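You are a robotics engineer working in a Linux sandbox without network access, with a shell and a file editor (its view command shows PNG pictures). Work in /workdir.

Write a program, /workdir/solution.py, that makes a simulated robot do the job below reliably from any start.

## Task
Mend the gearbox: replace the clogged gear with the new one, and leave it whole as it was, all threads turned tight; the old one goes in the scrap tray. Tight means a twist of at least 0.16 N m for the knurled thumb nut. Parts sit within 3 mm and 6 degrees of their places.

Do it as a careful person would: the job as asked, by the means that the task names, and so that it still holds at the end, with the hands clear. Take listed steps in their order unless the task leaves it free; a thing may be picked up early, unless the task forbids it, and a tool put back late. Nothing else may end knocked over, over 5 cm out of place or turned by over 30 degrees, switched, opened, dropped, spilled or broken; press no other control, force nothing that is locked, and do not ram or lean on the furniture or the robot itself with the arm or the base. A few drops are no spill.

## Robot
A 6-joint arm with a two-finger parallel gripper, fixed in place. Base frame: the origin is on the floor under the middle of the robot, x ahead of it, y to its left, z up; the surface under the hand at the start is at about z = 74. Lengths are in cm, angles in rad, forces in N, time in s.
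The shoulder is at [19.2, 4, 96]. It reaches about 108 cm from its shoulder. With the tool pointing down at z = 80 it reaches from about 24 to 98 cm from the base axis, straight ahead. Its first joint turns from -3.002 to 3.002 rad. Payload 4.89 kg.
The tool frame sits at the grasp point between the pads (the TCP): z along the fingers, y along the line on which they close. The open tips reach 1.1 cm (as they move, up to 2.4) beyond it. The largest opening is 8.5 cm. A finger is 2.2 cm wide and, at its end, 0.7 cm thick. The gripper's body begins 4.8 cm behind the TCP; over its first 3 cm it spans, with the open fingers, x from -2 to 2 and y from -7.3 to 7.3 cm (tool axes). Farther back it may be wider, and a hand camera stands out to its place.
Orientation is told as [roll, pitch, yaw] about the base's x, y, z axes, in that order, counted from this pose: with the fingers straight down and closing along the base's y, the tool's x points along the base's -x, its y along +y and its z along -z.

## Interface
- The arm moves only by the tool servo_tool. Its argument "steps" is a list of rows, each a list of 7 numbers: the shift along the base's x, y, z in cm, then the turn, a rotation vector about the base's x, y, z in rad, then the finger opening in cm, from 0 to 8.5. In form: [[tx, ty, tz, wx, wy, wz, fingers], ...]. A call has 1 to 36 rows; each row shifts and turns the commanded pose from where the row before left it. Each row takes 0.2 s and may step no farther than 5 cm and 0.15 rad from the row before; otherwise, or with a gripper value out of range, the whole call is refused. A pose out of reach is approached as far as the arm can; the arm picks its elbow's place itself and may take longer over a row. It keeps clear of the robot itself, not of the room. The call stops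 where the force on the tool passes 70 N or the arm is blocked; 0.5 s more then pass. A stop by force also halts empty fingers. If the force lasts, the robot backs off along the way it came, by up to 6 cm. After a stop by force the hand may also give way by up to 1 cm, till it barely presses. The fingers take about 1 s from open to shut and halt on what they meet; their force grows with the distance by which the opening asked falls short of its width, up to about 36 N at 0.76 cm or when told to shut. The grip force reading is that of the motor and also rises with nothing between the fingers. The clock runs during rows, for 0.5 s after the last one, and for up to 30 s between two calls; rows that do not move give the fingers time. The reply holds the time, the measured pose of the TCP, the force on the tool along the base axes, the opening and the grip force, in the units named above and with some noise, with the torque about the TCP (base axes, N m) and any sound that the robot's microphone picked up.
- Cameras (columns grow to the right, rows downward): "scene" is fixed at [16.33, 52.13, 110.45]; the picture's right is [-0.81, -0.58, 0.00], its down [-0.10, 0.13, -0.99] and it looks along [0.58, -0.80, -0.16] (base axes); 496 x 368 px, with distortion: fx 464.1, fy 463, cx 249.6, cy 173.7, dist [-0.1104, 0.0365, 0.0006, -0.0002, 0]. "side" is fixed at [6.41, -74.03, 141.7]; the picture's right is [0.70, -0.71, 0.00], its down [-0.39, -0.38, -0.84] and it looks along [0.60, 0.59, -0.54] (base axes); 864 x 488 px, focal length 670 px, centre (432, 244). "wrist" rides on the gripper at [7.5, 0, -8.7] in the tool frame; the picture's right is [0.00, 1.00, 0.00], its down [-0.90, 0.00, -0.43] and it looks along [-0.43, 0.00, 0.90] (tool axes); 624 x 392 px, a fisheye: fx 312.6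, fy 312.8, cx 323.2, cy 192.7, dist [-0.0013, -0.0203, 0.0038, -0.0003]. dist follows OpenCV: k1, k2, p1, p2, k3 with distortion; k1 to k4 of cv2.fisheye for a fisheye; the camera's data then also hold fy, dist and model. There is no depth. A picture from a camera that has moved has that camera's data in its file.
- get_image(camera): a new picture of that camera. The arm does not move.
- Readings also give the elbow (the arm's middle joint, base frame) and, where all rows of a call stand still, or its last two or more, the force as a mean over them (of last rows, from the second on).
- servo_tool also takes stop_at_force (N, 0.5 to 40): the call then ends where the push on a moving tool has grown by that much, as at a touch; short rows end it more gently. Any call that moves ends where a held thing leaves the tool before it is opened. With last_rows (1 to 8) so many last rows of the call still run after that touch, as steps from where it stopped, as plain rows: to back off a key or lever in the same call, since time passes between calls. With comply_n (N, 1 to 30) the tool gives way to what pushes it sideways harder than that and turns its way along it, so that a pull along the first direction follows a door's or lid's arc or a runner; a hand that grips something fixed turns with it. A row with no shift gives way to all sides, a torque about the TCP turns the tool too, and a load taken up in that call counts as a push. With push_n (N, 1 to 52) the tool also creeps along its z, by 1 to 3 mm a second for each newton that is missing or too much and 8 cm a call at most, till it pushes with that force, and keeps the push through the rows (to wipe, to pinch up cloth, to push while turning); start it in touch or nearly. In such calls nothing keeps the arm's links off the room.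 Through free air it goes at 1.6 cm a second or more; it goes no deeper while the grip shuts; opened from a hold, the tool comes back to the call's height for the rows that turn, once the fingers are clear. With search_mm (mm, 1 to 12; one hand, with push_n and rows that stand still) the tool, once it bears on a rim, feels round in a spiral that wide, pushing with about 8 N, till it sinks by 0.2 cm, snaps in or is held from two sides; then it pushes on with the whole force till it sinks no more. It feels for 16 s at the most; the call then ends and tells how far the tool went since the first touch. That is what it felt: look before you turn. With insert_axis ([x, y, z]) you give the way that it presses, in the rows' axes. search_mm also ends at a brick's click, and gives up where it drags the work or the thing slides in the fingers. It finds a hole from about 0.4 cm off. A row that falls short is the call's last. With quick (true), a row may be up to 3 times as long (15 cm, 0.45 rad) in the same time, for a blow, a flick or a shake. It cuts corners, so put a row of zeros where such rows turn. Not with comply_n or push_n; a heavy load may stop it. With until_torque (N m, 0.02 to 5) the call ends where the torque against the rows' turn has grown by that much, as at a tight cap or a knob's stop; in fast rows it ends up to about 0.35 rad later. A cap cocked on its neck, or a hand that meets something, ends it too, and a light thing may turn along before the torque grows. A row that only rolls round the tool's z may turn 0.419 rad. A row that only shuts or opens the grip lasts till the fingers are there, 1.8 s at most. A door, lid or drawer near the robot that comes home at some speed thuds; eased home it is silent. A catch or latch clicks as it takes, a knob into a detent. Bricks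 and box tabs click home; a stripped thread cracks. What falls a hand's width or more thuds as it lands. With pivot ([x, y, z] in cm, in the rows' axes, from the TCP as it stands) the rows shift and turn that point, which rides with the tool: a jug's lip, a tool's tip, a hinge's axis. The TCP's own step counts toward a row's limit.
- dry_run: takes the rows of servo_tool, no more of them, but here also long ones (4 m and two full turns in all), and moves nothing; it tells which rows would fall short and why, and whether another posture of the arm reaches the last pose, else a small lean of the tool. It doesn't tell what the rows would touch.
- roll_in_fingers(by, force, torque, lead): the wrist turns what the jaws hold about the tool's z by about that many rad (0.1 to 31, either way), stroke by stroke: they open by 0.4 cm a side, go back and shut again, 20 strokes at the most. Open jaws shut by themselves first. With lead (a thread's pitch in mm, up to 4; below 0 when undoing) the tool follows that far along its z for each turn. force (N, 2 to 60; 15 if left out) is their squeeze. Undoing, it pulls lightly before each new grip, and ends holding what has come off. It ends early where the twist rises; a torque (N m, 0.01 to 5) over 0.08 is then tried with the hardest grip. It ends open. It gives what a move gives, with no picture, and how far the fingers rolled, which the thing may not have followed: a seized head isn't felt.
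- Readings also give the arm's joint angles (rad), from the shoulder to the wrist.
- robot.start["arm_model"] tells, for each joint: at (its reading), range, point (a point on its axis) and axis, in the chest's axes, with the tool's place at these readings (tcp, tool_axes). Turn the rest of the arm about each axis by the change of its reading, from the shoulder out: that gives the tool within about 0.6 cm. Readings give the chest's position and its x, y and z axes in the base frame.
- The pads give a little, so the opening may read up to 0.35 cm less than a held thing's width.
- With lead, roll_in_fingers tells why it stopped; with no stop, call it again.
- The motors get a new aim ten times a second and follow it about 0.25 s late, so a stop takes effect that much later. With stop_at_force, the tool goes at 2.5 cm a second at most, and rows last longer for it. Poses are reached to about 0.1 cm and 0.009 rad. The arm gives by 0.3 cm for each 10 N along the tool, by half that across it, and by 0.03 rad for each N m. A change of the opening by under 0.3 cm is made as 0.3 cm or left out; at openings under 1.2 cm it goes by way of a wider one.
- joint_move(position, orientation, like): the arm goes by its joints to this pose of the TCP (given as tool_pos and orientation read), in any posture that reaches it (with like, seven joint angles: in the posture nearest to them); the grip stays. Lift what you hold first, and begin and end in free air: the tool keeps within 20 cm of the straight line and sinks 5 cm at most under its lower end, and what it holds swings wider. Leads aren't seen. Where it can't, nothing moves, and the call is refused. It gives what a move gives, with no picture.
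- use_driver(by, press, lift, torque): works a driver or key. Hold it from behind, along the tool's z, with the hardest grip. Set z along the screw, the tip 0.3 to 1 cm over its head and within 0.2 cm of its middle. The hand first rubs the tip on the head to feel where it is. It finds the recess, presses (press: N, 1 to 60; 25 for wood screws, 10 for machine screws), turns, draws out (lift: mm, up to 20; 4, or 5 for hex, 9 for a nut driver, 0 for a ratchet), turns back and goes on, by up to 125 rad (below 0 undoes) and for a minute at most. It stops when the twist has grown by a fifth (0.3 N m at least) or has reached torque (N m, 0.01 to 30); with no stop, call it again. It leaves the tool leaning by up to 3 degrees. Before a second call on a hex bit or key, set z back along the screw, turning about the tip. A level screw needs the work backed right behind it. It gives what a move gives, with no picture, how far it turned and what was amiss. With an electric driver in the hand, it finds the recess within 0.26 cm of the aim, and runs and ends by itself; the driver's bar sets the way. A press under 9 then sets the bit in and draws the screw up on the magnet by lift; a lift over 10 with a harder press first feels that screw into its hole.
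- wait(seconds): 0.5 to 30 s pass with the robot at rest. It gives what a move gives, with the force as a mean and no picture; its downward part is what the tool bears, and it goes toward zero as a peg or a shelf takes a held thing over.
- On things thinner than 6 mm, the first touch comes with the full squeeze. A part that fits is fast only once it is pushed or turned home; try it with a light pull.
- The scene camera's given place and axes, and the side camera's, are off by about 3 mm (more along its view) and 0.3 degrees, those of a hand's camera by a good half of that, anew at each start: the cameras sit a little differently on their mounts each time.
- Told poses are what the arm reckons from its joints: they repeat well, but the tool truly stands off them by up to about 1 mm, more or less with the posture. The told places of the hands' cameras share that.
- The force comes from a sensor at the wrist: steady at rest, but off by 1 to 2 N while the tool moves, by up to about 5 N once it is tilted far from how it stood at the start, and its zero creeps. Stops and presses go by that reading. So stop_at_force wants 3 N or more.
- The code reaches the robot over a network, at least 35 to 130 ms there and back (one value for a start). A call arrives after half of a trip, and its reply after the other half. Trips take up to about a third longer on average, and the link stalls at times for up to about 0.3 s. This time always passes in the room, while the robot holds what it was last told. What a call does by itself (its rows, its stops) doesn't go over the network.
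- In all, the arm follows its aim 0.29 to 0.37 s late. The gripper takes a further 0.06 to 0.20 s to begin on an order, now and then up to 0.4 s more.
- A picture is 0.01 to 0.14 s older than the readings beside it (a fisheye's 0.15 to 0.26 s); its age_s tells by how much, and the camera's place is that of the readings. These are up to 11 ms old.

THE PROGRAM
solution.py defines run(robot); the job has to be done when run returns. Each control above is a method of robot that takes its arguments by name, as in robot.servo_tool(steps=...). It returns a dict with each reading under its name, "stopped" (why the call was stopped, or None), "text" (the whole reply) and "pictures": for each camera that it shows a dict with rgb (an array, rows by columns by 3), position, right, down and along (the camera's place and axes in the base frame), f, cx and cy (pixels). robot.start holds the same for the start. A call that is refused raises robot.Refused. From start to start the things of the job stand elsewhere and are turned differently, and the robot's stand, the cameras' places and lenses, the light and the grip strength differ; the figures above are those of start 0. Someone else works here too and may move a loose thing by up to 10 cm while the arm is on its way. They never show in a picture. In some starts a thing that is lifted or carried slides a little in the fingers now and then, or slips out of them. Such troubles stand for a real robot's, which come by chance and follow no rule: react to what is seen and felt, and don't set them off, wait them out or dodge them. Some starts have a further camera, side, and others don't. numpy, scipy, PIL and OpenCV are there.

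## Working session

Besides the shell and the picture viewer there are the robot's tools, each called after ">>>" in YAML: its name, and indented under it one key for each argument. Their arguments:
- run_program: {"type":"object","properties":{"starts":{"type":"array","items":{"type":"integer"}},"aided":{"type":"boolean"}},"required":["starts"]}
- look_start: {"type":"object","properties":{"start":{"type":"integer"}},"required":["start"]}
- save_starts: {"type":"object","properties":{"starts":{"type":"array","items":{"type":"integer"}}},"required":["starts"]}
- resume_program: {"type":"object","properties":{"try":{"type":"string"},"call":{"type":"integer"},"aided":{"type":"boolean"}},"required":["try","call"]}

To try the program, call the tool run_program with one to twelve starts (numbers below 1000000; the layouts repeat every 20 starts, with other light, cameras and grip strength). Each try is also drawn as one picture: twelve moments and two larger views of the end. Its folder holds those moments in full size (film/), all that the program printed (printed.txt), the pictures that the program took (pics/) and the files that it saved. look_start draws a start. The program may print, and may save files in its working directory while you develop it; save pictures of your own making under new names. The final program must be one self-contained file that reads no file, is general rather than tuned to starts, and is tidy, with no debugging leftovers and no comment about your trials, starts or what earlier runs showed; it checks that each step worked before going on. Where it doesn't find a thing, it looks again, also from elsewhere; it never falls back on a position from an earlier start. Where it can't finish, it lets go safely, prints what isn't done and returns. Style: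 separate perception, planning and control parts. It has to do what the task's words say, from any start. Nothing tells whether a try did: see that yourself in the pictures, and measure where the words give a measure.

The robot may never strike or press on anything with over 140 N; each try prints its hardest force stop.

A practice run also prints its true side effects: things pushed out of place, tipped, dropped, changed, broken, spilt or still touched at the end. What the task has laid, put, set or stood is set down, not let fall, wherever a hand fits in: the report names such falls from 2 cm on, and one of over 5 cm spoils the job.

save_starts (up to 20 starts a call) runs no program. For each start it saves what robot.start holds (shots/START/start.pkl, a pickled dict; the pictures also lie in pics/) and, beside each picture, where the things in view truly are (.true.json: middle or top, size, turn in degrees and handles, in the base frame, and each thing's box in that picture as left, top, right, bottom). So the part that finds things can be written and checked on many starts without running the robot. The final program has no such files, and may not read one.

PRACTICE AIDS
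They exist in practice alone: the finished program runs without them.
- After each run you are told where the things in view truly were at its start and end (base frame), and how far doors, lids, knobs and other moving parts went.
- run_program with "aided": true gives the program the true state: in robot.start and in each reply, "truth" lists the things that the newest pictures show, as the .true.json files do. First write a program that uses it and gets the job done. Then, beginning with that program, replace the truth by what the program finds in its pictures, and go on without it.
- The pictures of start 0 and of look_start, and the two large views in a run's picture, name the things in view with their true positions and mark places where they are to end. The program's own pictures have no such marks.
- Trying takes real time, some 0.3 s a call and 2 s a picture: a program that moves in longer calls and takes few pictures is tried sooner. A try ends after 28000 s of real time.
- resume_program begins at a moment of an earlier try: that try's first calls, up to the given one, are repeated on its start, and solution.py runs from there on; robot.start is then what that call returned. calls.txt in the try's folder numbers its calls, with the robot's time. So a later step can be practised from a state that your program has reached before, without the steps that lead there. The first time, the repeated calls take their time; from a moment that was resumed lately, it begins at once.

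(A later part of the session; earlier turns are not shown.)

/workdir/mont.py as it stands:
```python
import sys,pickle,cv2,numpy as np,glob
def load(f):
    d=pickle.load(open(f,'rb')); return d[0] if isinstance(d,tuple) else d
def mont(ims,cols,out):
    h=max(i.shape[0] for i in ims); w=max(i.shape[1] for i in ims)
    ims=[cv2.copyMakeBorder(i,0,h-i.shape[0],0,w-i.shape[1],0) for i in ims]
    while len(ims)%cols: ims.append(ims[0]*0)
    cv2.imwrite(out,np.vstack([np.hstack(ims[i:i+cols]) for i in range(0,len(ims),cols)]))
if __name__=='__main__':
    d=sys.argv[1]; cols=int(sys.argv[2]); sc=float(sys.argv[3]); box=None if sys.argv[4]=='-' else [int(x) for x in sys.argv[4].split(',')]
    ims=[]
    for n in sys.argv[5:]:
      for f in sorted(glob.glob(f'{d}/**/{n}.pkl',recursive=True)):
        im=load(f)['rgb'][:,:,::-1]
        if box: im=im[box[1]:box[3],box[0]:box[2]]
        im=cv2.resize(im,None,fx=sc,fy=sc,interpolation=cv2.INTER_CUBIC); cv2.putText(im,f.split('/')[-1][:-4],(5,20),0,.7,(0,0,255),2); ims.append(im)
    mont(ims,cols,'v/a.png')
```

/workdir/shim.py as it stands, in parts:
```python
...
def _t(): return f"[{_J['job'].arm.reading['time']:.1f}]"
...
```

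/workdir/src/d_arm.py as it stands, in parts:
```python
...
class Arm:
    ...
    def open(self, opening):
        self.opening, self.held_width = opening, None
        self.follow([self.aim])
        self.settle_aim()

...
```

```bash
cd /workdir; cat src/c_plan.py src/d_arm.py
```

```text
# ======================================================================================
# Planning
# ======================================================================================

class Part:
    """A thing of the job and what is known of where it is."""

    def __init__(self, name, kind, seat=None, mounted=False):
        self.name, self.kind, self.mounted = name, kind, mounted
        self.seat = None if seat is None else pose_of(seat)
        self.pose = None        # where it lies loose, if that is known
        self.placed = None      # where the hand has set it down
        self.last_place = None  # where to begin looking for it

    def at(self, pose):
        return Body(self.kind.shape, pose)

    @property
    def middle(self):
        return middle_of(self.at(self.pose))

    @property
    def upright(self):
        return tilt_of(self.pose) < 0.03

    def lies_as_placed(self, pose):
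        """Whether a measured pose agrees with the one, known more exactly, in which it was set down."""
        return (self.placed is not None and length((pose - self.placed)[:3, 3]) < 0.17
                and length(turn_between(self.placed, pose)) < 0.02)


class Scene:
    """The table, the gearbox and the parts, as far as they are known."""

    def __init__(self):
        self.level = NOMINAL_TABLE
        self.frame = None
        self.stack = [Part(name, kind, seat, mounted=True) for name, kind, seat in STACK]
        self.new_gear = Part("new gear", NEW_GEAR_KIND, STACK[0][2])
        self.tray = Part("scrap tray", TRAY_KIND)
        self.parts = [*self.stack, self.new_gear, self.tray]
        self.held, self.grasp = None, None
        self.map = TableMap()

    def seat_of(self, part):
        return self.frame @ part.seat

    def gearbox_shape(self, without=None):
        return assembly(tuple(part for part in self.parts if part.mounted and part is not without))

    def is_parked(self, part):
        """Whether a loose part stands upright on the table, out of the way of the work."""
        return (part.upright and abs(part.pose[2, 3] - self.level) < 0.3
                and length((part.pose - self.frame)[:2, 3]) > 13)

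    def is_in_tray(self, part):
        x, y, z = transform(inverse(self.tray.pose), part.middle)
        return abs(x) < 3.7 and abs(y) < 4.7 and z < 2.2

    def bodies(self, without=None):
        """Everything of known place but the part named."""
        gearbox = [] if self.frame is None else [Body(self.gearbox_shape(without), self.frame)]
        return gearbox + [part.at(part.pose) for part in self.parts
                          if part.pose is not None and part is not without]


@lru_cache(maxsize=None)
def assembly(parts):
    return joined([Body(FRAME, np.eye(4))] + [part.at(part.seat) for part in parts])


def upright_tool(position, heading=0.0):
    return level_pose(*position, heading) @ FINGERS_DOWN


def heading_of(tool):
    """The hand's yaw, taken from the line on which the fingers close."""
    return np.arctan2(-tool[0, 1], tool[1, 1])


def bearing_of(tool):
    """About where the arm's first joint stands for this pose of the tool."""
    x, y, _ = transform(tool, (0, 0, -WRIST_DEPTH)) - (FIRST_AXIS_X, 0, 0)
    return np.arctan2(y, x) - np.arcsin(min(1, ARM_OFFSET / np.hypot(x, y)))


def arm_allows(tool):
    """Whether the pose lies well inside the arm's reach and the range of its last joint."""
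    reach = length(transform(tool, (0, 0, -WRIST_DEPTH))[:2])
    return 32 < reach < 92 and abs(wrap(bearing_of(tool) - heading_of(tool))) < 2.8


def arm_bodies(tool, opening):
    """The hand and the arm's last joints at this pose of the tool."""
    side = level_pose(0, 0, 0, bearing_of(tool))[:3, 1]
    link = WRIST_LINK * unit(np.cross(side, tool[:3, 2]))
    joints = transform(tool, (0, 0, -WRIST_DEPTH)) + np.array([0 * link, link, link - ARM_OFFSET * side])
    return [Body(hand_shape(opening), tool), Body(WRIST, tool)] + [Body(JOINT, pose_of(at)) for at in joints]


def gap_between(first, second):
    """The least distance of two bodies, up to 4 cm; below zero where they overlap."""
    gap = 4.0
    if 2 * length(middle_of(first) - middle_of(second)) < length(first.shape.size) + length(second.shape.size) + 8:
        for probe, solid in ((first, second), (second, first)):
            points = transform(inverse(solid.pose) @ probe.pose, probe.shape.skeleton[::3])
            points = points[(np.abs(points - solid.shape.centre) < solid.shape.size / 2 + 4).all(1)]
            gap = solid.shape.distances(points).min(initial=gap)
    return gap


def over_table(scene, tool, width):
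    """Whether the hand stays off the table, both shut to this width and a little open."""
    return all(bottom_of(Body(shape, tool)) > scene.level + margin
               for shape, margin in ((hand_shape(width), 0.08), (hand_shape(width + SLACK), 0.03), (WRIST, 1.0)))


def over_skyline(scene, body):
    """Whether the body stays over whatever may stand beyond the open table."""
    points = transform(body.pose, body.shape.skeleton[::9])
    skyline = scene.map.skyline[scene.map.under(points)]
    return (points[:, 2] > scene.level + skyline + np.minimum(skyline, 1.5) + (body.shape is JOINT)).all()


def way_is_clear(scene, tool, opening, obstacles, margin):
    """Whether the hand can sink straight down to this pose with a margin to the obstacles."""
    return (arm_allows(tool) and all(over_skyline(scene, body) for body in arm_bodies(tool, opening))
            and all(gap_between(body, obstacle) >= margin for height in (0, 2, 4, 7)
                    for body in arm_bodies(raised(tool, height), opening) for obstacle in obstacles))


def awkwardness(scene, tool, preferred=0.0):
    """Grows with the hand's turn from the preferred heading and its reach over unknown things."""
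    outskirts = transform(tool, [(x, y, -6) for x in (-2, 2, 6, 10) for y in (-8, -4, 0, 4, 8)])
    return abs(wrap(heading_of(tool) - preferred)) + 2 * scene.map.covered_share(outskirts)


def plan_look(scene, spot, heights, preferred=0.0):
    """The lowest pose from which the camera sees the spot between the open fingers, or None."""
    for height in heights:
        poses = [upright_tool(spot + height * UP, preferred + turn) for turn in np.arange(-4, 5) * 0.26]
        for tool in sorted(poses, key=lambda pose: awkwardness(scene, pose, preferred)):
            if way_is_clear(scene, tool, OPEN, scene.bodies(), 1.0):
                return tool
    return None


# tool: the hand's pose. grip: the part's pose in the tool frame. width: the part's width
# between the pads. opening: of the fingers on their way to it and from it.
Grasp = namedtuple("Grasp", "tool grip width opening")


def grasp_of(pose, tool, width, slack=SLACK):
    return Grasp(tool, inverse(tool) @ pose, width, round(width + slack, 2))


def usual_grasp(kind, pose, yaw, slack=SLACK):
    """The grasp from above on an upright part, turned against it by this yaw."""
    hold = kind.holds[0]
    return grasp_of(pose, pose @ upright_tool((*hold.point[:2], kind.height), yaw), hold.width, slack)


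def first_clear(scene, part, grasps):
    """The first of the grasps that the hand can reach; roomy ones go before tight ones."""
    obstacles = scene.bodies(without=part)
    for margin in (0.7, 0.25, 0.03):
        for grasp in grasps:
            if way_is_clear(scene, grasp.tool, grasp.opening, obstacles, margin):
                return grasp
    return None


def plan_upright_grasp(scene, part):
    count = 32 if part.kind.holds[0].axis is None else 2
    grasps = [(usual_grasp(part.kind, part.pose, 2 * np.pi * step / count, slack),
               2.0 * (slack < 1) + 1.5 * (count == 2) * step)
              for step in range(count) for slack in (SLACK, 0.5)]
    grasps.sort(key=lambda entry: awkwardness(scene, entry[0].tool) + entry[1])
    return first_clear(scene, part, [grasp for grasp, _ in grasps])


def closing_lines(pose, hold):
    """The directions, not far from level, in which the fingers can close on a hold."""
    if hold.axis is not None:
        return [side * pose[:3, hold.axis] for side in (-1, 1) if abs(pose[2, hold.axis]) < 0.72]
    level = unit(np.cross(UP, pose[:3, 2]) + 1e-9 * pose[:3, 0])
    lines = [Rotation.from_rotvec(step * np.pi / 8 * pose[:3, 2]).apply(level) for step in range(16)]
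    return [line for line in lines if abs(line[2]) < 0.3]


def free_grasps(scene, part):
    """All grasps of a part as it lies that stay off the table, each with its cost."""
    found = []
    for rank, hold in enumerate(part.kind.holds):
        for line in closing_lines(part.pose, hold):
            down = unit(line[2] * line - UP)
            steepest = pose_of(transform(part.pose, hold.point))
            steepest[:3, :3] = np.array([np.cross(line, down), line, down]).T
            for pitch, across, bite in product(np.arange(-4, 5) * np.pi / 12, (0, -0.5, 0.5, -0.9, 0.9),
                                               (0.7, 0.45, 0.2)):
                tool = steepest @ pose_of(turn=(0, pitch, 0)) @ pose_of((across, 0, bite - tip_reach(hold.width)))
                if over_table(scene, tool, hold.width):
                    cost = (0.1 * rank + 0.5 * pitch ** 2 + 0.8 * across ** 2 - 1.5 * bite + abs(line[2])
                            + 0.1 * abs(heading_of(tool)))
                    found.append((cost, grasp_of(part.pose, tool, hold.width)))
    return found


def touches_only_hold(part, grasp):
    hand = hand_shape(round(grasp.width + 0.4, 2))
    return all(gap_between(Body(hand, raised(grasp.tool, height)), part.at(part.pose)) > 0.08
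               for height in (0, 0.7, 1.5))


def reachable(scene, part, plans):
    """Of plans (cost, grasp, ...) for a part, those whose grasp the hand can reach, best first."""
    obstacles, plans = scene.bodies(without=part), sorted(plans, key=score_of)
    for margin, slack in ((0.5, SLACK), (0.1, 0.6)):
        for _, grasp, *rest in plans[:1500]:
            grasp = grasp._replace(opening=round(grasp.width + slack, 2))
            if touches_only_hold(part, grasp) and way_is_clear(scene, grasp.tool, grasp.opening, obstacles, margin):
                yield grasp, *rest


def turnings(scene, part):
    """Plans (cost, grasp, attitude) to take a part and set it down upright, or nearer to that."""
    tilt, plans = tilt_of(part.pose), []
    for cost, grasp in free_grasps(scene, part):
        line = grasp.tool[:3, 1]
        upturned = tilt > 2.8
        for axis in (line, -line) if upturned else (unit(np.cross(part.pose[:3, 2], UP) + 1e-9),):
            start = turned(part.pose, turn_between(pose_of(), upended(part.pose))) if upturned else part.pose
            for landing in [landing for landing in part.kind.landings if landing == 0 or landing < tilt - 0.3]:
                attitude = turned(start, ((HALF if upturned else tilt) - landing) * axis)
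                tool = resting(part.at(attitude), (0, 0, scene.level)) @ inverse(grasp.grip)
                lean = HALF - tilt_of(tool)
                if lean < 1.35 and over_table(scene, tool, grasp.width):
                    plans.append((cost + landing + 0.5 * lean ** 2, grasp, attitude))
    return plans


def upended(pose):
    """The least turn that brings a pose's z straight down."""
    return pose_of(turn=(HALF - tilt_of(pose)) * unit(np.cross(UP, pose[:3, 2]) + 1e-9))


def plan_drag(scene, part):
    """A pose at which the shut fingertips press on a part, and a shift that draws it into the open."""
    obstacles = scene.bodies(without=part)

    def room(shift):
        bodies = [part.at(shifted(part.pose, share * shift)) for share in (0.1, 0.3, 0.6, 1)]
        return (sum(min(gap_between(body, obstacle) for obstacle in obstacles) for body in bodies)
                - scene.map.skyline[scene.map.under(part.middle + 2 * shift)])

    shift = max((level_pose(0, 0, 0, step * np.pi / 6)[:3, 0] * 7 for step in range(12)), key=room)
    for heading in sorted(np.arange(-6, 7) * np.pi / 8, key=abs):
        tool = upright_tool(part.middle + (tip_reach(0) + 0.4) * UP, heading)
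        if all(way_is_clear(scene, shifted(tool, share * shift), 0, obstacles, 0.1) for share in (0, 0.5, 1)):
            return tool, shift
    return None


def seated_tool(scene, part, grip):
    """The hand's pose at which the part, so gripped, sits in its seat."""
    symmetry, preferred = part.kind.symmetry, yaw_of(scene.frame) + part.kind.seat_yaw
    tools = [scene.seat_of(part) @ level_pose(0, 0, 0, 2 * np.pi * step / symmetry) @ inverse(grip)
             for step in range(symmetry)]
    return min(tools, key=lambda tool: abs(wrap(heading_of(tool) - preferred)))


def plan_parking(scene, part, grasp, attitude, headings=(0,), distance=15):
    """The hand's pose at which the part rests in this attitude on a free spot of the table, with
    the hand at the first of the headings that is possible; or None."""
    cells, obstacles = scene.map.cells.reshape(-1, 2), scene.bodies(without=part)
    offset = cells - scene.frame[:2, 3]
    cost = np.linalg.norm(offset, axis=1) + 2 * np.maximum(offset[:, 0] + 3, 0)
    in_reach = (np.linalg.norm(cells, axis=1) > 23 + distance) & (np.linalg.norm(offset, axis=1) > distance)
    for spare in (4.5, 3.0, 1.5):
        room = length(part.kind.shape.size[:2]) / 2 + spare
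        spots = np.flatnonzero(in_reach & (scene.map.room().ravel() > room + 1.0))
        for obstacle in obstacles:
            points = np.c_[cells[spots], np.full(len(spots), scene.level + 0.7)]
            spots = spots[obstacle.shape.distances(transform(inverse(obstacle.pose), points)).min(1) > room]
        for heading, index in product(headings, spots[np.argsort(cost[spots])][:2000:10]):
            pose = turned(attitude, (heading - heading_of(attitude @ inverse(grasp.grip))) * UP)
            tool = resting(part.at(pose), (*cells[index], scene.level)) @ inverse(grasp.grip)
            if way_is_clear(scene, tool, grasp.opening, obstacles, 1.0):
                return tool
    return None


def spiral(radii):
    """Sideways offsets to try in turn: none, then rings of these radii."""
    yield np.zeros(3)
    for radius in radii:
        count = int(np.ceil(2 * np.pi * radius / 0.19))
        for angle in 2 * np.pi * np.arange(count) / count:
            yield radius * np.array([np.cos(angle), np.sin(angle), 0])


def crossing_height(scene, start, target):
    """The height of the TCP at which the hand, with what it holds, can cross between two poses."""
    height = TRAVEL_HEIGHT
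    if scene.held and min(map(tilt_of, (scene.grasp.grip, start, target))) < 3.0:
        height += max(0, 0.85 * length(scene.held.kind.shape.size) - 3)
    skyline = scene.map.skyline[scene.map.under(np.linspace(start[:3, 3], target[:3, 3], 30))].max()
    return scene.level + max(height, min(skyline + 10, scene.map.TALLEST + 4))


def viewpoints(scene, centre):
    """Poses from which to look for something near the centre: from over it, then from around it."""
    for height, radius, count in ((20, 0, 1), (22, 11, 5), (33, 24, 6)):
        for angle in 1 + np.arange(count) * 2 * np.pi / count:
            spot = np.array([*centre[:2], scene.level]) + radius * np.array([np.cos(angle), np.sin(angle), 0])
            spot[:2] *= np.clip(length(spot[:2]), 40, 84) / length(spot[:2])
            tool = plan_look(scene, spot, (height, 33))
            if tool is not None:
                yield tool


# ======================================================================================
# Control
# ======================================================================================

class Setback(Exception):
    """A step went wrong, but another attempt may succeed."""


class Dropped(Setback):
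    """The part has left the fingers."""


class Failure(Exception):
    """The job can't go on."""


class Missing(Failure):
    """A thing can't be found."""


class Arm:
    """Moves the hand to poses. The robot takes steps, so this keeps count of its aim."""

    ROLL_LIMIT = 2.85

    def __init__(self, robot):
        self.robot, self.reading = robot, robot.start
        self.aim, self.opening = self.pose, OPEN
        self.held_width = None

    @property
    def pose(self):
        turn = Rotation.from_euler("xyz", self.reading["orientation"]).as_rotvec()
        return pose_of(self.reading["tool_pos"], turn) @ FINGERS_DOWN

    @property
    def height(self):
        return self.reading["tool_pos"][2]

    @property
    def roll(self):
        return self.reading["joint angles"][-1]

    @property
    def width(self):
        return self.reading["gripper_width"]

    @property
    def twist(self):
        """The torque with which a thread resists being tightened."""
        return self.reading["ft_torque"][2]

    def rows_along(self, poses):
        return [[float(value) for value in (*(end - start)[:3, 3], *turn_between(start, end), self.opening)]
                for start, end in zip([self.aim, *poses], poses)]

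    def follow(self, poses, **stops):
        """Runs through the poses, one a row, and tells whether something stopped the hand."""
        for first in range(0, len(poses), 36):
            batch = poses[first:first + 36]
            self.reading = self.robot.servo_tool(steps=self.rows_along(batch), **stops)
            self.aim = batch[-1]
            stopped = bool(self.reading["stopped"])
            if stopped:
                self.settle_aim()
            if self.held_width and (self.width < self.held_width - 0.6 or self.reports_loss()):
                self.held_width = None
                raise Dropped("it slipped out of the fingers")
            if stopped:
                return True
        return False

    def reports_loss(self):
        return "left the tool" in (self.reading["stopped"] or "")

    def settle_aim(self):
        """After a touch the aim is where the hand stands, at least in height."""
        self.aim = raised(self.aim, self.height - self.aim[2, 3])
        if length((self.pose - self.aim)[:3, 3]) > 0.2 or length(turn_between(self.aim, self.pose)) > 0.03:
            self.aim = self.pose

    def path_to(self, target, step):
        """Poses on the straight way to the target; the wrist turns the way that its range allows."""
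        start = self.aim
        swing = wrap(heading_of(target) - heading_of(start))
        roll = self.roll + bearing_of(target) - bearing_of(start) - swing
        swing += 2 * np.pi * np.round(roll / (2 * np.pi))
        lean = turn_between(turned(start, swing * UP), target)
        shift = (target - start)[:3, 3]
        count = int(1.3 * max(length(shift) / step, (abs(swing) + length(lean)) / 0.14)) + 1
        shares = np.arange(1, count + 1) / count
        shares -= 0.28 * np.sin(2 * np.pi * shares) / (2 * np.pi)
        return [shifted(turned(turned(turned(start, swing * UP), share * lean), (share - 1) * swing * UP),
                        share * shift) for share in shares]

    def move(self, target, step=3.0):
        """A move through free air that ends at rest."""
        if self.follow(self.path_to(target, step) + [target] * 2):
            raise Setback(f"the hand was stopped on its way ({self.reading['stopped']})")
        # The hand lands a little off its aim at random, so only a share of the miss is believed.
        miss = (self.pose - self.aim)[:3, 3]
        share = 0.3 if length(miss) < 0.25 else 1.0
        self.aim = shifted(turned(self.aim, share * turn_between(self.aim, self.pose)), share * miss)
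        if length(miss) > 1.0:
            raise Setback("the arm fell short of its goal")

    def feel(self, height, force, step=0.15):
        """Moves straight up or down to a height and tells whether it met that force on the way."""
        way = height - self.aim[2, 3]
        count = int(abs(way) / step) + 1
        return self.follow([raised(self.aim, way * (row + 1) / count) for row in range(count)],
                           stop_at_force=force)

    def spin(self, angle, shift=0 * UP, **stops):
        """Turns the hand about the vertical and tells whether a torque stopped it."""
        count = int(abs(angle) / 0.4) + 1
        stopped = self.follow([shifted(turned(self.aim, share * angle * UP), share * shift)
                               for share in np.arange(1, count + 1) / count], **stops)
        if stopped:
            self.aim = self.pose
        return stopped

    def open(self, opening):
        self.opening, self.held_width = opening, None
        self.follow([self.aim])
        self.settle_aim()

    def grip(self, width):
        """Shuts the fingers on something of about this width."""
        self.opening = 0.0
        self.follow([self.aim])
        if self.reading["gripper_force"] < 10 or self.width > width + 0.25:
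            self.follow([self.aim] * 4)
        if not -0.4 < self.width - width < 0.25:
            raise Setback(f"the fingers shut to {self.width} cm instead of {width} cm")
        self.held_width = self.width

    def picture(self):
        return self.robot.get_image(camera="wrist")["pictures"]["wrist"]
```

```bash
cd /workdir; cat src/e_job.py
```

```text
class Lookout:
    """Takes the hand camera to where it sees things, and enters them in the scene."""

    def __init__(self, arm, scene):
        self.arm, self.scene, self.mount = arm, scene, Mount()
        self.survey = []

    def travel(self, target):
        """Up, across and down to a pose, clear of everything on the table."""
        arm, safe = self.arm, crossing_height(self.scene, self.arm.aim, target)
        if length((target - arm.aim)[:2, 3]) > 1.5 or length(turn_between(arm.aim, target)) > 0.3:
            if arm.aim[2, 3] < safe - 0.3:
                arm.move(raised(arm.aim, safe - arm.aim[2, 3]))
            if target[2, 3] < safe - 0.3:
                arm.move(raised(target, safe - target[2, 3]))
        arm.move(target)

    def look(self, tool=None):
        """A view from this pose, or else from where the hand is."""
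        arm, scene = self.arm, self.scene
        if tool is not None:
            if scene.held is None:
                arm.opening = OPEN
            self.travel(tool)
        hand = Body(hand_shape(round(arm.width, 1)), arm.pose)
        carried = [scene.held.at(arm.pose @ scene.grasp.grip)] if scene.held else []
        view = View(arm.picture(), self.mount, hand, carried)
        scene.map.update(view, scene.level, scene.bodies())
        return view

    def find_gearbox(self):
        """Looks over the table until the gearbox shows, then measures it from all round."""
        scene, shape = self.scene, self.scene.gearbox_shape()
        overviews = [upright_tool((x, y, scene.level + 36)) for x in (58, 75) for y in (-15, 20, -50)]
        for tool in [None, *overviews]:
            view = self.look(tool)
            for point in suspects(view, shape, GREEN, [], scene.level):
                seen = seen_on_table(view, shape, GREEN, attitudes([0], 1), scene.level, [], point)
                if seen and seen.edges > 0.8 and self.measure_gearbox(Body(shape, seen.pose)):
                    return
        raise Missing("the gearbox wasn't found")

    def measure_gearbox(self, body):
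        """Fits the gearbox, and the camera's mount with it, to views from several sides."""
        scene, views = self.scene, []
        for back, height, heading in ((0, 34, 0), (0, 18, -1.6), (2, 18, 1.6), (0, 18, 0)):
            offset = transform(level_pose(0, 0, 0, heading), (-back, 0, height))
            views.append(self.look(upright_tool(body.pose[:3, 3] + offset, heading)))
            body = body._replace(pose=fit_pose(views, body, [], (0.7, 0.7, 0.7, 1e-4, 1e-4, 0.05),
                                               reaches=(8, 5, 3, 2), learn=len(views) > 1))
            if edge_support(views[-1:], body, []) < 0.7:
                return False
            scene.frame, scene.level = body.pose, body.pose[2, 3]
        self.survey = views
        return True

    def adopt_level(self, level):
        """Brings the camera's mount into line with the height at which the table was felt."""
        scene = self.scene
        body = Body(scene.gearbox_shape(), raised(scene.frame, level - scene.level))
        scene.frame = fit_pose(self.survey, body, [], (0.3, 0.3, 0.01, 1e-4, 1e-4, 0.02), learn=True)
        scene.level = scene.frame[2, 3]

    def on_seat(self, view, part, rises):
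        """The best sighting of a part on its studs or shaft, about one of these heights over its seat."""
        seat, others = self.scene.seat_of(part), self.scene.bodies(without=part)
        return max((sighting([view], part.at(raised(seat, rise)), others, spread=ON_STUDS) for rise in rises),
                   key=lambda seen: seen.edges)

    def over_seat(self, part):
        """Looks for the part anywhere on its studs or shaft; gives the sighting and if it is seated."""
        scene, kind, seat = self.scene, part.kind, self.scene.seat_of(part)
        view = self.look(upright_tool((*seat[:2, 3], scene.level + TRAVEL_HEIGHT), yaw_of(seat) + kind.seat_yaw))
        seen = self.on_seat(view, part, np.arange(0, kind.entry - part.seat[2, 3] + 0.3, 0.7))
        return seen, (seen.pose - seat)[2, 3] < (0.7 if kind is NUT_KIND else 0.4)

    def in_fingers(self):
        """A sighting of the held part, with its pose in the tool frame."""
        view = self.look()
        (expected,), view.carried = view.carried, ()
        tool = view.hand.pose
        seen = sighting([view], expected, self.scene.bodies(), spread=IN_FINGERS, axes=tool[:3, :3])
        return seen._replace(pose=inverse(tool) @ seen.pose)

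    def leads(self, view, part, near, radius):
        """The points within the radius at which the view may show the part, the nearest first."""
        scene = self.scene
        points = suspects(view, part.kind.shape, part.kind.paint, scene.bodies(without=part), scene.level)
        return sorted((point for point in points if length((point - near)[:2]) < radius
                       and scene.map.skyline[scene.map.under(point)] < 5),
                      key=lambda point: length(point - near))

    def spot(self, view, part, near, radius):
        """The best sighting of the part standing upright on the table within the radius, or None."""
        kind, scene = part.kind, self.scene
        seen = [seen_on_table(view, kind.shape, kind.paint, attitudes([0], kind.symmetry), scene.level,
                              scene.bodies(without=part), point)
                for point in self.leads(view, part, near, radius)[:5]]
        return max(filter(None, seen), key=merit, default=None)

    def close_view(self, part, point, heading=0.0):
        """A view of a point where the part may lie, or None if the hand can't get there."""
        heights = (TRAVEL_HEIGHT - 1, 22, 32) if part is self.scene.tray else (6, 9, 12, 16, 22)
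        tool = plan_look(self.scene, point, heights, heading)
        return None if tool is None else self.look(tool)

    def confirm(self, part):
        """Looks closely at where the part should be; it may turn out to stand near by."""
        for _ in range(4):
            middle = part.middle
            view = self.close_view(part, middle)
            if view is None:
                return False
            seen = sighting([view], part.at(part.pose), self.scene.bodies(without=part))
            if seen.edges < 0.85 or not convincing(seen):
                rival = self.spot(view, part, middle, 14)
                if rival and (not convincing(seen) or rival.edges > seen.edges + 0.08):
                    seen = rival
            if not convincing(seen) or seen.edges < 0.72:
                return False
            part.pose = part.placed if part.lies_as_placed(seen.pose) else seen.pose
            if length(part.middle - middle) < 1.2:
                return True
        return False

    def inspect(self, part, point):
        """Looks at a point from three sides and tells whether the part lies there, in whatever way."""
        first = self.close_view(part, point)
        leads = self.leads(first, part, point, 7) if first else []
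        if not leads:
            return False
        views = [first, *filter(None, [self.close_view(part, leads[0], heading) for heading in (-1.7, 1.7)])]
        seen = seen_anyhow(views, part.kind, self.scene.level, self.scene.bodies(without=part), leads[0])
        part.pose = seen.pose if seen else None
        return seen is not None

    def locate(self, part):
        """Finds a loose part: where it should be, back on its seat, or anywhere round that place."""
        scene = self.scene
        if part.pose is not None:
            part.last_place = part.middle
            if self.confirm(part):
                return
        part.pose = None
        if part.seat is not None and length((part.last_place - scene.seat_of(part)[:3, 3])[:2]) < 3:
            seen, seated = self.over_seat(part)
            if seen.edges > 0.75 and seated:
                part.mounted = True
                raise Setback("it lies on its seat")
            if seen.edges > 0.75:
                part.pose = seen.pose
                return
        for _ in range(2):
            tried = []
            for tool in viewpoints(scene, part.last_place):
                leads = [point for point in self.leads(self.look(tool), part, part.last_place, 60)
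                         if all(length((point - other)[:2]) > 2.5 for other in tried)]
                for point in leads[:3]:
                    tried.append(point)
                    if self.inspect(part, point):
                        return
        raise Missing(f"the {part.name} wasn't found")


class Job:
    """The steps of the repair."""

    ATTEMPTS, STROKE_RISE, TIGHT = 8, 0.09, 0.22

    def __init__(self, robot):
        self.arm, self.scene = Arm(robot), Scene()
        self.lookout = Lookout(self.arm, self.scene)
        self.travel = self.lookout.travel
        old_gear, *others = self.scene.stack
        self.steps = ([("find the things", self.survey, None)]
                      + [(f"take off the {part.name}", self.remove, part) for part in others[::-1]]
                      + [("scrap the clogged gear", self.try_to_scrap, old_gear)]
                      + [(f"fit the {part.name}", self.fit, part) for part in [self.scene.new_gear, *others]]
                      + [("see that the clogged gear is in the tray", self.scrap, old_gear)])

    def do(self):
        while self.steps:
            title, action, part = self.steps[0]
            self.persist(title, action, part)
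            self.steps.pop(0)
        self.withdraw()

    def persist(self, title, action, part):
        for _ in range(self.ATTEMPTS):
            try:
                return action(part)
            except Dropped as trouble:
                print(f"{title}: {trouble}")
                self.note_drop()
            except Setback as trouble:
                print(f"{title}: {trouble}")
                if self.scene.held is None or self.scene.held.mounted:
                    self.scene.held = None
                    self.arm.open(min(OPEN, self.arm.width + SLACK))
        raise Failure(f"no success in {self.ATTEMPTS} attempts")

    def note_drop(self):
        part = self.scene.held
        part.mounted, part.pose, part.last_place = False, None, self.arm.pose[:3, 3]
        self.let_go()

    def withdraw(self):
        self.travel(raised(self.arm.aim, max(0, self.scene.level + 28 - self.arm.height)))

    # ---- finding the things

    def survey(self, _):
        scene, lookout = self.scene, self.lookout
        lookout.find_gearbox()
        for part in (scene.tray, scene.new_gear):
            part.last_place = scene.frame[:3, 3]
            for view in lookout.survey[::-1]:
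                seen = part.pose is None and lookout.spot(view, part, part.last_place, 45)
                if seen:
                    part.pose = seen.pose
        lookout.adopt_level(self.feel_table())
        for part in (scene.tray, scene.new_gear):
            if part.pose is None:
                lookout.locate(part)

    def feel_table(self):
        """Touches a bare spot with the fingertips and returns the table's height."""
        arm, scene, opening = self.arm, self.scene, 2.4
        nut = scene.stack[-1]
        tool = plan_parking(scene, nut, usual_grasp(nut.kind, np.eye(4), 0), np.eye(4))
        if tool is None:
            raise Failure("there is no free spot on the table")
        touch = scene.level + tip_reach(opening)
        arm.opening = opening
        self.travel(raised(tool, touch + 1.0 - tool[2, 3]))
        if not arm.feel(touch - 1.0, 3, step=0.08):
            raise Setback("the table wasn't felt")
        level = arm.height - tip_reach(opening)
        arm.move(raised(arm.aim, 2))
        return level

    # ---- taking and setting down

    def close_on(self, part, grasp):
        """Brings the open fingers down round a part and grips it."""
        arm, scene, tool = self.arm, self.scene, grasp.tool
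        above = raised(tool, max(2.5, min(5.0, arm.height - tool[2, 3])))
        if part.mounted:
            above = raised(tool, scene.level + TRAVEL_HEIGHT - 1 - tool[2, 3])
        arm.opening = grasp.opening
        self.travel(above)
        if abs(arm.width - grasp.opening) > 0.35:
            arm.follow([arm.aim] * 5)
        if arm.feel(tool[2, 3], 6, step=0.4) and arm.height > tool[2, 3] + 0.25:
            raise Setback("the fingers met something on their way down")
        arm.grip(grasp.width)
        # The fingers centre the part along the line on which they close, but not across it.
        miss = (arm.pose - tool)[:3, 3] @ tool[:3, 0]
        scene.held, scene.grasp = part, grasp._replace(grip=shifted(grasp.grip, (-miss, 0, 0)))

    def put_back(self, reason):
        self.arm.feel(self.scene.grasp.tool[2, 3], 4)
        self.let_go()
        raise Setback(reason)

    def lift(self, height):
        """Draws the held part straight up, off whatever it sits on."""
        if self.arm.feel(height, 15, step=0.4):
            self.put_back("it didn't come free")

    def let_go(self):
        self.scene.held = None
        self.arm.open(self.scene.grasp.opening)

    def separate(self, part):
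        """Lifts a mounted part a little and checks that those under it stay where they are."""
        scene, rise = self.scene, 1.1
        self.lift(self.arm.aim[2, 3] + rise)
        part.mounted = False
        if part.kind is WHEEL_KIND:
            for angle in (0.2, -0.4, 0.2):
                self.arm.spin(angle)
        view = self.lookout.look()
        for under in [other for other in scene.parts if other.mounted][-2:]:
            seen = self.lookout.on_seat(view, under, (0, rise))
            if convincing(seen) and (seen.pose - scene.seat_of(under))[2, 3] > 0.6 * rise:
                part.mounted = True
                self.put_back(f"the {under.name} came up with it")

    def take_off(self, part):
        scene, kind = self.scene, part.kind
        self.close_on(part, usual_grasp(kind, scene.seat_of(part), kind.seat_yaw))
        if kind is NUT_KIND:
            self.unscrew()
        else:
            self.separate(part)
        part.mounted = True
        self.lift(scene.level + kind.entry + kind.height + 0.6)
        part.mounted = False

    def take(self, part, grasp):
        """Grips a loose part and lifts it; one that lies on the gearbox is lifted over the studs."""
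        scene = self.scene
        self.close_on(part, grasp)
        on_gearbox = length((part.middle - scene.frame[:3, 3])[:2]) < 9
        rise = scene.level + STUD_TOP + 0.6 - bottom_of(part.at(part.pose)) if on_gearbox else 0
        self.lift(self.arm.height + max(rise, 1.0))
        part.pose = None

    def take_by_plan(self, part, plans):
        """Takes a loose part by the best of the plans, or else just as it lies; gives its next attitude."""
        as_it_lies = [(cost, grasp, part.pose) for cost, grasp in free_grasps(self.scene, part)]
        for options in (plans, as_it_lies):
            for grasp, attitude in reachable(self.scene, part, options):
                self.take(part, grasp)
                return attitude
        self.drag_free(part)
        raise Setback("it had to be drawn into the open first")

    def drag_free(self, part):
        """Draws a part away from its neighbours with the fingertips."""
        arm, plan = self.arm, plan_drag(self.scene, part)
        if plan is None:
            raise Failure(f"the fingers can't get at the {part.name}")
        tool, shift = plan
        arm.opening = 0.0
        self.travel(raised(tool, 3))
        if arm.feel(tool[2, 3] - 0.8, 4):
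            arm.follow([shifted(arm.aim, share * shift) for share in np.linspace(0.05, 1, 20)], stop_at_force=15)
        arm.move(raised(arm.aim, 3))
        part.last_place, part.pose = part.middle + shift, None

    def turn_over(self, part):
        """Turns a part upright, or a step nearer to that, on a roomy spot of the table."""
        arm, scene = self.arm, self.scene
        attitude = self.take_by_plan(part, turnings(scene, part))
        if abs((attitude @ inverse(scene.grasp.grip))[2, 1]) < 0.02:
            scene.grasp = scene.grasp._replace(opening=OPEN)
        sideways = bearing_of(upright_tool(scene.frame[:3, 3])) + np.array([2, -2, 1, -1, 3, -3, 0]) * np.pi / 4
        self.set_down(plan_parking(scene, part, scene.grasp, attitude, sideways, distance=22))
        arm.move(arm.aim @ pose_of((0, 0, -4)), step=1.0)
        part.last_place, part.pose = part.middle, None

    def pick_up(self, part):
        """Takes a loose part in the usual grasp, after standing it upright if need be."""
        for _ in range(7):
            self.lookout.locate(part)
            grasp = plan_upright_grasp(self.scene, part) if part.upright else None
            if grasp is not None:
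                return self.take(part, grasp)
            self.turn_over(part)
        raise Failure(f"the {part.name} can't be stood upright")

    def set_down(self, tool):
        """Lowers the held part till it is felt to rest, near this pose of the hand, and lets go."""
        arm, part = self.arm, self.scene.held
        if tool is None:
            raise Failure("there is no free spot on the table")
        self.travel(raised(tool, 3.5))
        if not (arm.feel(tool[2, 3] + 0.8, 4, step=0.4) or arm.feel(tool[2, 3] - 2.0, 3.5)):
            raise Setback("nothing was felt under it")
        part.pose = part.placed = shifted(tool, (*(arm.pose - tool)[:2, 3], 0)) @ self.scene.grasp.grip
        self.let_go()

    def park(self):
        """Sets the held part on a free spot of the table, the same way up as it was taken."""
        scene, grasp = self.scene, self.scene.grasp
        self.set_down(plan_parking(scene, scene.held, grasp, grasp.tool @ grasp.grip, (0, -QUARTER, QUARTER)))

    def remove(self, part):
        if part.mounted:
            self.take_off(part)
        for _ in range(4):
            if self.scene.held:
                self.park()
            self.lookout.locate(part)
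            if self.scene.is_parked(part):
                return
            self.pick_up(part)
        raise Setback("it doesn't stay where it is set down")

    def try_to_scrap(self, part):
        """A clogged gear that has got lost doesn't hold up the repair; it is sought again at the end."""
        try:
            self.scrap(part)
        except Missing as trouble:
            if part.mounted or self.scene.held:
                raise
            print(f"For now, {trouble}.")

    def scrap(self, part):
        scene, locate = self.scene, self.lookout.locate
        if part.mounted:
            self.take_off(part)
        for _ in range(4):
            locate(scene.tray)
            if scene.held:
                tool = upright_tool(0 * UP, wrap(yaw_of(scene.tray.pose), HALF))
                floor = transform(scene.tray.pose, (0, 0, TRAY_FLOOR))
                self.set_down(resting(part.at(tool @ scene.grasp.grip), floor) @ inverse(scene.grasp.grip))
            else:
                locate(part)
                if scene.is_in_tray(part):
                    return
                self.take_by_plan(part, [])
        raise Setback("it isn't in the tray")

    # ---- building up

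    def check_grip(self):
        part, grip = self.scene.held, self.scene.grasp.grip
        seen = self.lookout.in_fingers()
        slide = length(middle_of(part.at(seen.pose)) - middle_of(part.at(grip)))
        if not convincing(seen) or slide > 0.22 or length(turn_between(grip, seen.pose)) > 0.06:
            raise Setback("it has shifted in the fingers")

    def press_home(self, tool):
        """Slides the held part down to its seat and tells whether it got there."""
        arm, part, home = self.arm, self.scene.held, tool[2, 3]
        entry = home + part.kind.entry - part.seat[2, 3]
        twists = [0.05, -0.1, 0.15, -0.125, 0.05] if part.kind is WHEEL_KIND else [0, 0]
        for attempt, twist in enumerate(twists + [None]):
            if not arm.feel(home - 0.6, 4 + min(2 * attempt, 6) * (twist == 0)):
                return False
            if arm.height < home + 0.22:
                return True
            if arm.height > entry - 0.45 or twist is None:
                return False
            if twist:
                arm.move(turned(raised(arm.aim, 0.35), twist * UP))
        return False

    def insert(self, part):
        """Brings the held part onto its studs or shaft; if it won't go, a little to each side is tried."""
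        arm, kind = self.arm, part.kind
        tool = seated_tool(self.scene, part, self.scene.grasp.grip)
        above = raised(tool, kind.entry - part.seat[2, 3] + 1.2)
        for offset in spiral((0.15, 0.3)):
            self.travel(shifted(above, offset))
            self.check_grip()
            if (self.start_thread if kind is NUT_KIND else self.press_home)(shifted(tool, offset)):
                part.mounted = True
                return
            arm.feel(above[2, 3], 15, step=0.4)
        raise Setback("it didn't go on")

    def fit(self, part):
        scene = self.scene
        if not part.mounted:
            if scene.held:
                self.park()
            self.pick_up(part)
            self.insert(part)
        elif part.kind is NUT_KIND:
            self.close_on(part, usual_grasp(part.kind, scene.seat_of(part), 0))
        if part.kind is NUT_KIND:
            self.tighten()
        self.let_go()
        self.check_seat(part)

    def check_seat(self, part):
        arm, scene = self.arm, self.scene
        arm.move(raised(arm.aim, scene.level + TRAVEL_HEIGHT - arm.aim[2, 3]))
        seen, seated = self.lookout.over_seat(part)
        if seen.edges < 0.5 or not seated:
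            part.mounted, part.last_place = False, scene.seat_of(part)[:3, 3]
            raise Setback("it isn't seated")

    # ---- the threads

    def regrip(self, roll, height):
        """Takes the nut anew, with the wrist at this roll and the hand at this height."""
        arm, part = self.arm, self.scene.held
        self.let_go()
        arm.spin(arm.roll - roll, np.array([*self.scene.seat_of(part)[:2, 3], height]) - arm.aim[:3, 3])
        arm.grip(self.scene.grasp.width)
        self.scene.held = part

    def follows_pull(self):
        """Pulls lightly at the nut and tells whether it came along."""
        arm = self.arm
        arm.settle_aim()
        before = arm.height
        arm.follow([raised(arm.aim, 0.15), raised(arm.aim, 0.3), raised(arm.aim, 0.3)])
        if arm.height > before + 0.15:
            return True
        arm.follow([raised(arm.aim, -0.3)])
        return False

    def unscrew(self):
        arm, seated = self.arm, self.scene.grasp.tool[2, 3]
        for stroke in range(14):
            self.regrip(arm.ROLL_LIMIT, seated + self.STROKE_RISE * min(stroke, 6))
            arm.spin(arm.roll + arm.ROLL_LIMIT, self.STROKE_RISE * UP)
            if self.follows_pull():
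                return
        self.let_go()
        raise Setback("the nut doesn't come off")

    def start_thread(self, tool):
        """Sets the nut on its stud, gives it a turn and tells whether the thread has taken."""
        arm = self.arm
        arm.spin(arm.roll + arm.ROLL_LIMIT)
        if not arm.feel(tool[2, 3] - 0.2, 4, step=0.1) or arm.height > tool[2, 3] + 1.2:
            return False
        arm.follow([raised(arm.aim, -0.12)])
        arm.spin(arm.roll - arm.ROLL_LIMIT, -self.STROKE_RISE * UP)
        return not self.follows_pull()

    def tighten(self):
        arm = self.arm
        seated = self.scene.seat_of(self.scene.held)[2, 3] + NUT_KIND.height
        for stroke in range(1, 14):
            self.regrip(-arm.ROLL_LIMIT, seated + self.STROKE_RISE * max(6 - stroke, 0))
            stopped = arm.spin(arm.roll - arm.ROLL_LIMIT, -self.STROKE_RISE * UP, until_torque=0.12)
            if stopped and self.draw_tight():
                return
        self.let_go()
        raise Setback("the nut doesn't get tight")

    def draw_tight(self):
        """Turns the nut on in small steps and tells whether its twist has become high enough."""
        arm, twists = self.arm, []
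        while arm.roll < arm.ROLL_LIMIT and len(twists) < 10:
            arm.spin(-0.15)
            twists.append(arm.twist)
            if len(twists) >= 2 and min(twists[-2:]) >= self.TIGHT:
                return True
            if len(twists) >= 5 and max(twists) < 0.11:
                return False
        return len(twists) == 10 and np.mean(twists[-5:]) > 0.17

    def give_up(self, reason):
        """Sets down what the hand holds, lifts the hand clear and tells what is left to do."""
        try:
            if self.scene.held and not self.scene.held.mounted:
                self.park()
            self.arm.open(min(OPEN, self.arm.width + SLACK))
            self.withdraw()
        except (Setback, Failure, self.arm.robot.Refused) as trouble:
            print(f"The hand couldn't be cleared: {trouble}.")
        print(f"Stopped: {reason}. Not done: {', '.join(title for title, _, _ in self.steps)}.")


def run(robot):
    job = Job(robot)
    try:
        job.do()
        print("The gearbox is mended.")
    except (Setback, Failure, robot.Refused) as reason:
        job.give_up(reason)
```

```bash
cd /workdir; python3 - <<'E'
s=open('shim.py').read()
s=s.replace("_J={}\n","""_J={}
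import builtins as _b
def print(*a,**k):
    who=traceback.extract_stack()[-2].name
    if 'job' in _J:
        with open('log.txt','a') as f: _b.print(*a,**k,file=f)
    if who in('persist','run','give_up','try_to_scrap') or 'job' not in _J: _b.print(_t() if 'job' in _J else '',*a,**k)
""")
open('shim.py','w').write(s)
E
cat dev.py resume.py; ls runs/022* | head -30; ls runs | tail -14
```

```text
import pickle,glob,os,sys,time
for f in sorted(glob.glob('/workdir/src/[a-c]*.py')): exec(compile(open(f).read(),f,'exec'))
from mont import mont
np.set_printoptions(precision=3,suppress=True,linewidth=170)
CAM=np.eye(4); CAM[:3]=np.array([[0,1,0],[-.9023,0,-.4311],[-.4311,0,.9023],[7.5,0,-8.7]]).T
def PV(p,mount=None,w=8.5):
    v=View(p,mount or Mount(),None); v.hand=Body(hand_shape(w),v.told@inverse(CAM)); v.raw=np.asarray(p['rgb']); return v
def LV(f,mount=None,w=8.5):
    p,r=pickle.load(open(f,'rb')); v=PV(p,mount,w); v.reading=r; v.name=f; return v
def desc(T): return f'{T[:3,3]} yaw {yaw_of(T):.3f} tilt {tilt_of(T):.3f}'
def overlay(v,bodies,others=(),s=3,box=None,pad=15,size=None):
    im=cv2.resize(v.raw[:,:,::-1].astype(np.uint8),None,fx=s,fy=s,interpolation=cv2.INTER_CUBIC); allp=[]
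    for i,b in enumerate(bodies):
        c=visible_contour(v,b,[x for j,x in enumerate(bodies) if j!=i]+list(others))
        allp.append(np.clip(v.project(transform(b.pose,b.shape.skeleton)),0,(623,391)))
        if not len(c.points): continue
        o,w,_=nearest_edges(v,c,2.5)
        for p,oo,ww in zip(c.pixels,o,w):
            cv2.circle(im,tuple(np.round(((p+.5)*s-.5)*4).astype(int)),5,(255,0,255) if abs(oo)<1.3 and ww>.15 else (0,255,255),-1,shift=2)
    if box is None and allp:
        a=np.vstack(allp); box=[*np.maximum(a.min(0)-pad,0).astype(int),*(a.max(0)+pad).astype(int)]
    if box is not None: im=im[box[1]*s:box[3]*s,box[0]*s:box[2]*s]
    if size:
        sc=size/max(im.shape[:2]); im=cv2.resize(im,None,fx=sc,fy=sc)
    return np.ascontiguousarray(im)
def maskim(v):
    im=np.zeros(v.raw.shape,np.uint8)
    for p,c in [(TABLE,(255,220,200)),(SILVER,(150,150,150)),(BLACK,(60,60,60)),(GREEN,(0,160,0)),(CLOGGED,(40,60,120)),(BRASS,(0,220,220)),(ORANGE,(0,130,255)),(RED,(0,0,255))]: im[v.masks[p]]=c
    return im
def restore(f):
    p,st=pickle.load(open(f,'rb')); s=Scene(); s.frame,s.level=st['frame'],st['level']
    s.map.bare=np.unpackbits(st['bare'])[:s.map.bare.size].reshape(s.map.bare.shape).astype(bool)
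    s.map.ever_bare=np.unpackbits(st['ever'])[:s.map.bare.size].reshape(s.map.bare.shape).astype(bool); s.map.skyline=s.map.bound_heights()
    for q in s.parts:
        vars(q).update(st['parts'][q.name])
        if q.name==st['held']: s.held=q
    s.grasp=st['grasp'] and Grasp(*st['grasp']); m=Mount(); m.error=st['mount']; v=None
    if p is not None:
        v=View(p,m,Body(hand_shape(round(st['width'],1)),st['tool']),[s.held.at(st['tool']@s.grasp.grip)] if s.held else []); v.raw=np.asarray(p['rgb'])
    return s,v,st
def mapim(s,k=3):
    im=np.dstack([s.map.bare*200]*3).astype(np.uint8); im=cv2.resize(im,None,fx=k,fy=k,interpolation=cv2.INTER_NEAREST)
    for b in s.bodies():
        q=((transform(b.pose,b.shape.skeleton)[:,:2]-s.map.cells[0,0])/s.map.CELL*k+k/2).astype(int); im[q[:,0],q[:,1]]=(0,0,255)
    return np.ascontiguousarray(im[::-1,::-1])
"""python3 resume.py RUN STATE [extra code] -> builds solution.py resuming from that state; prints the call number"""
import sys,pickle,base64,zlib,re,subprocess
run,name=sys.argv[1:3]
st=pickle.load(open(f'{run}/{name}.pkl','rb'))[1]
calls=[(int(l.split()[0]),float(l.split()[1]),l.split()[3]) for l in open(f'{run}/calls.txt') if re.match(r'\d+ [\d.]+ s',l)]
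n=min(calls,key=lambda c:abs(c[1]-st['time']))
open('/tmp/extra.py','w').write(f"import base64,zlib\nRESUME=pickle.loads(zlib.decompress(base64.b64decode({base64.b64encode(zlib.compress(pickle.dumps(st)))!r})))\n"+(sys.argv[3] if len(sys.argv)>3 else '')+'\n')
subprocess.run(['./build.sh','dev','/tmp/extra.py'])
print('state time',st['time'],st['step'],'-> call',n)
runs/022_start10:
calls.txt
film
film.png
p001.pkl
p002.pkl
p003.pkl
p004.pkl
p005.pkl
p006.pkl
p007.pkl
p008.pkl
p009.pkl
p010.pkl
p011.pkl
p012.pkl
p013.pkl
p014.pkl
p015.pkl
p016.pkl
p017.pkl
p018.pkl
p019.pkl
p020.pkl
p021.pkl
p022.pkl
p023.pkl
p024.pkl
p025.pkl
p026.pkl
020_start1
021_start1
022_start10
022_start11
022_start12
022_start13
022_start14
022_start15
022_start4
022_start5
022_start6
022_start7
022_start8
022_start9
```

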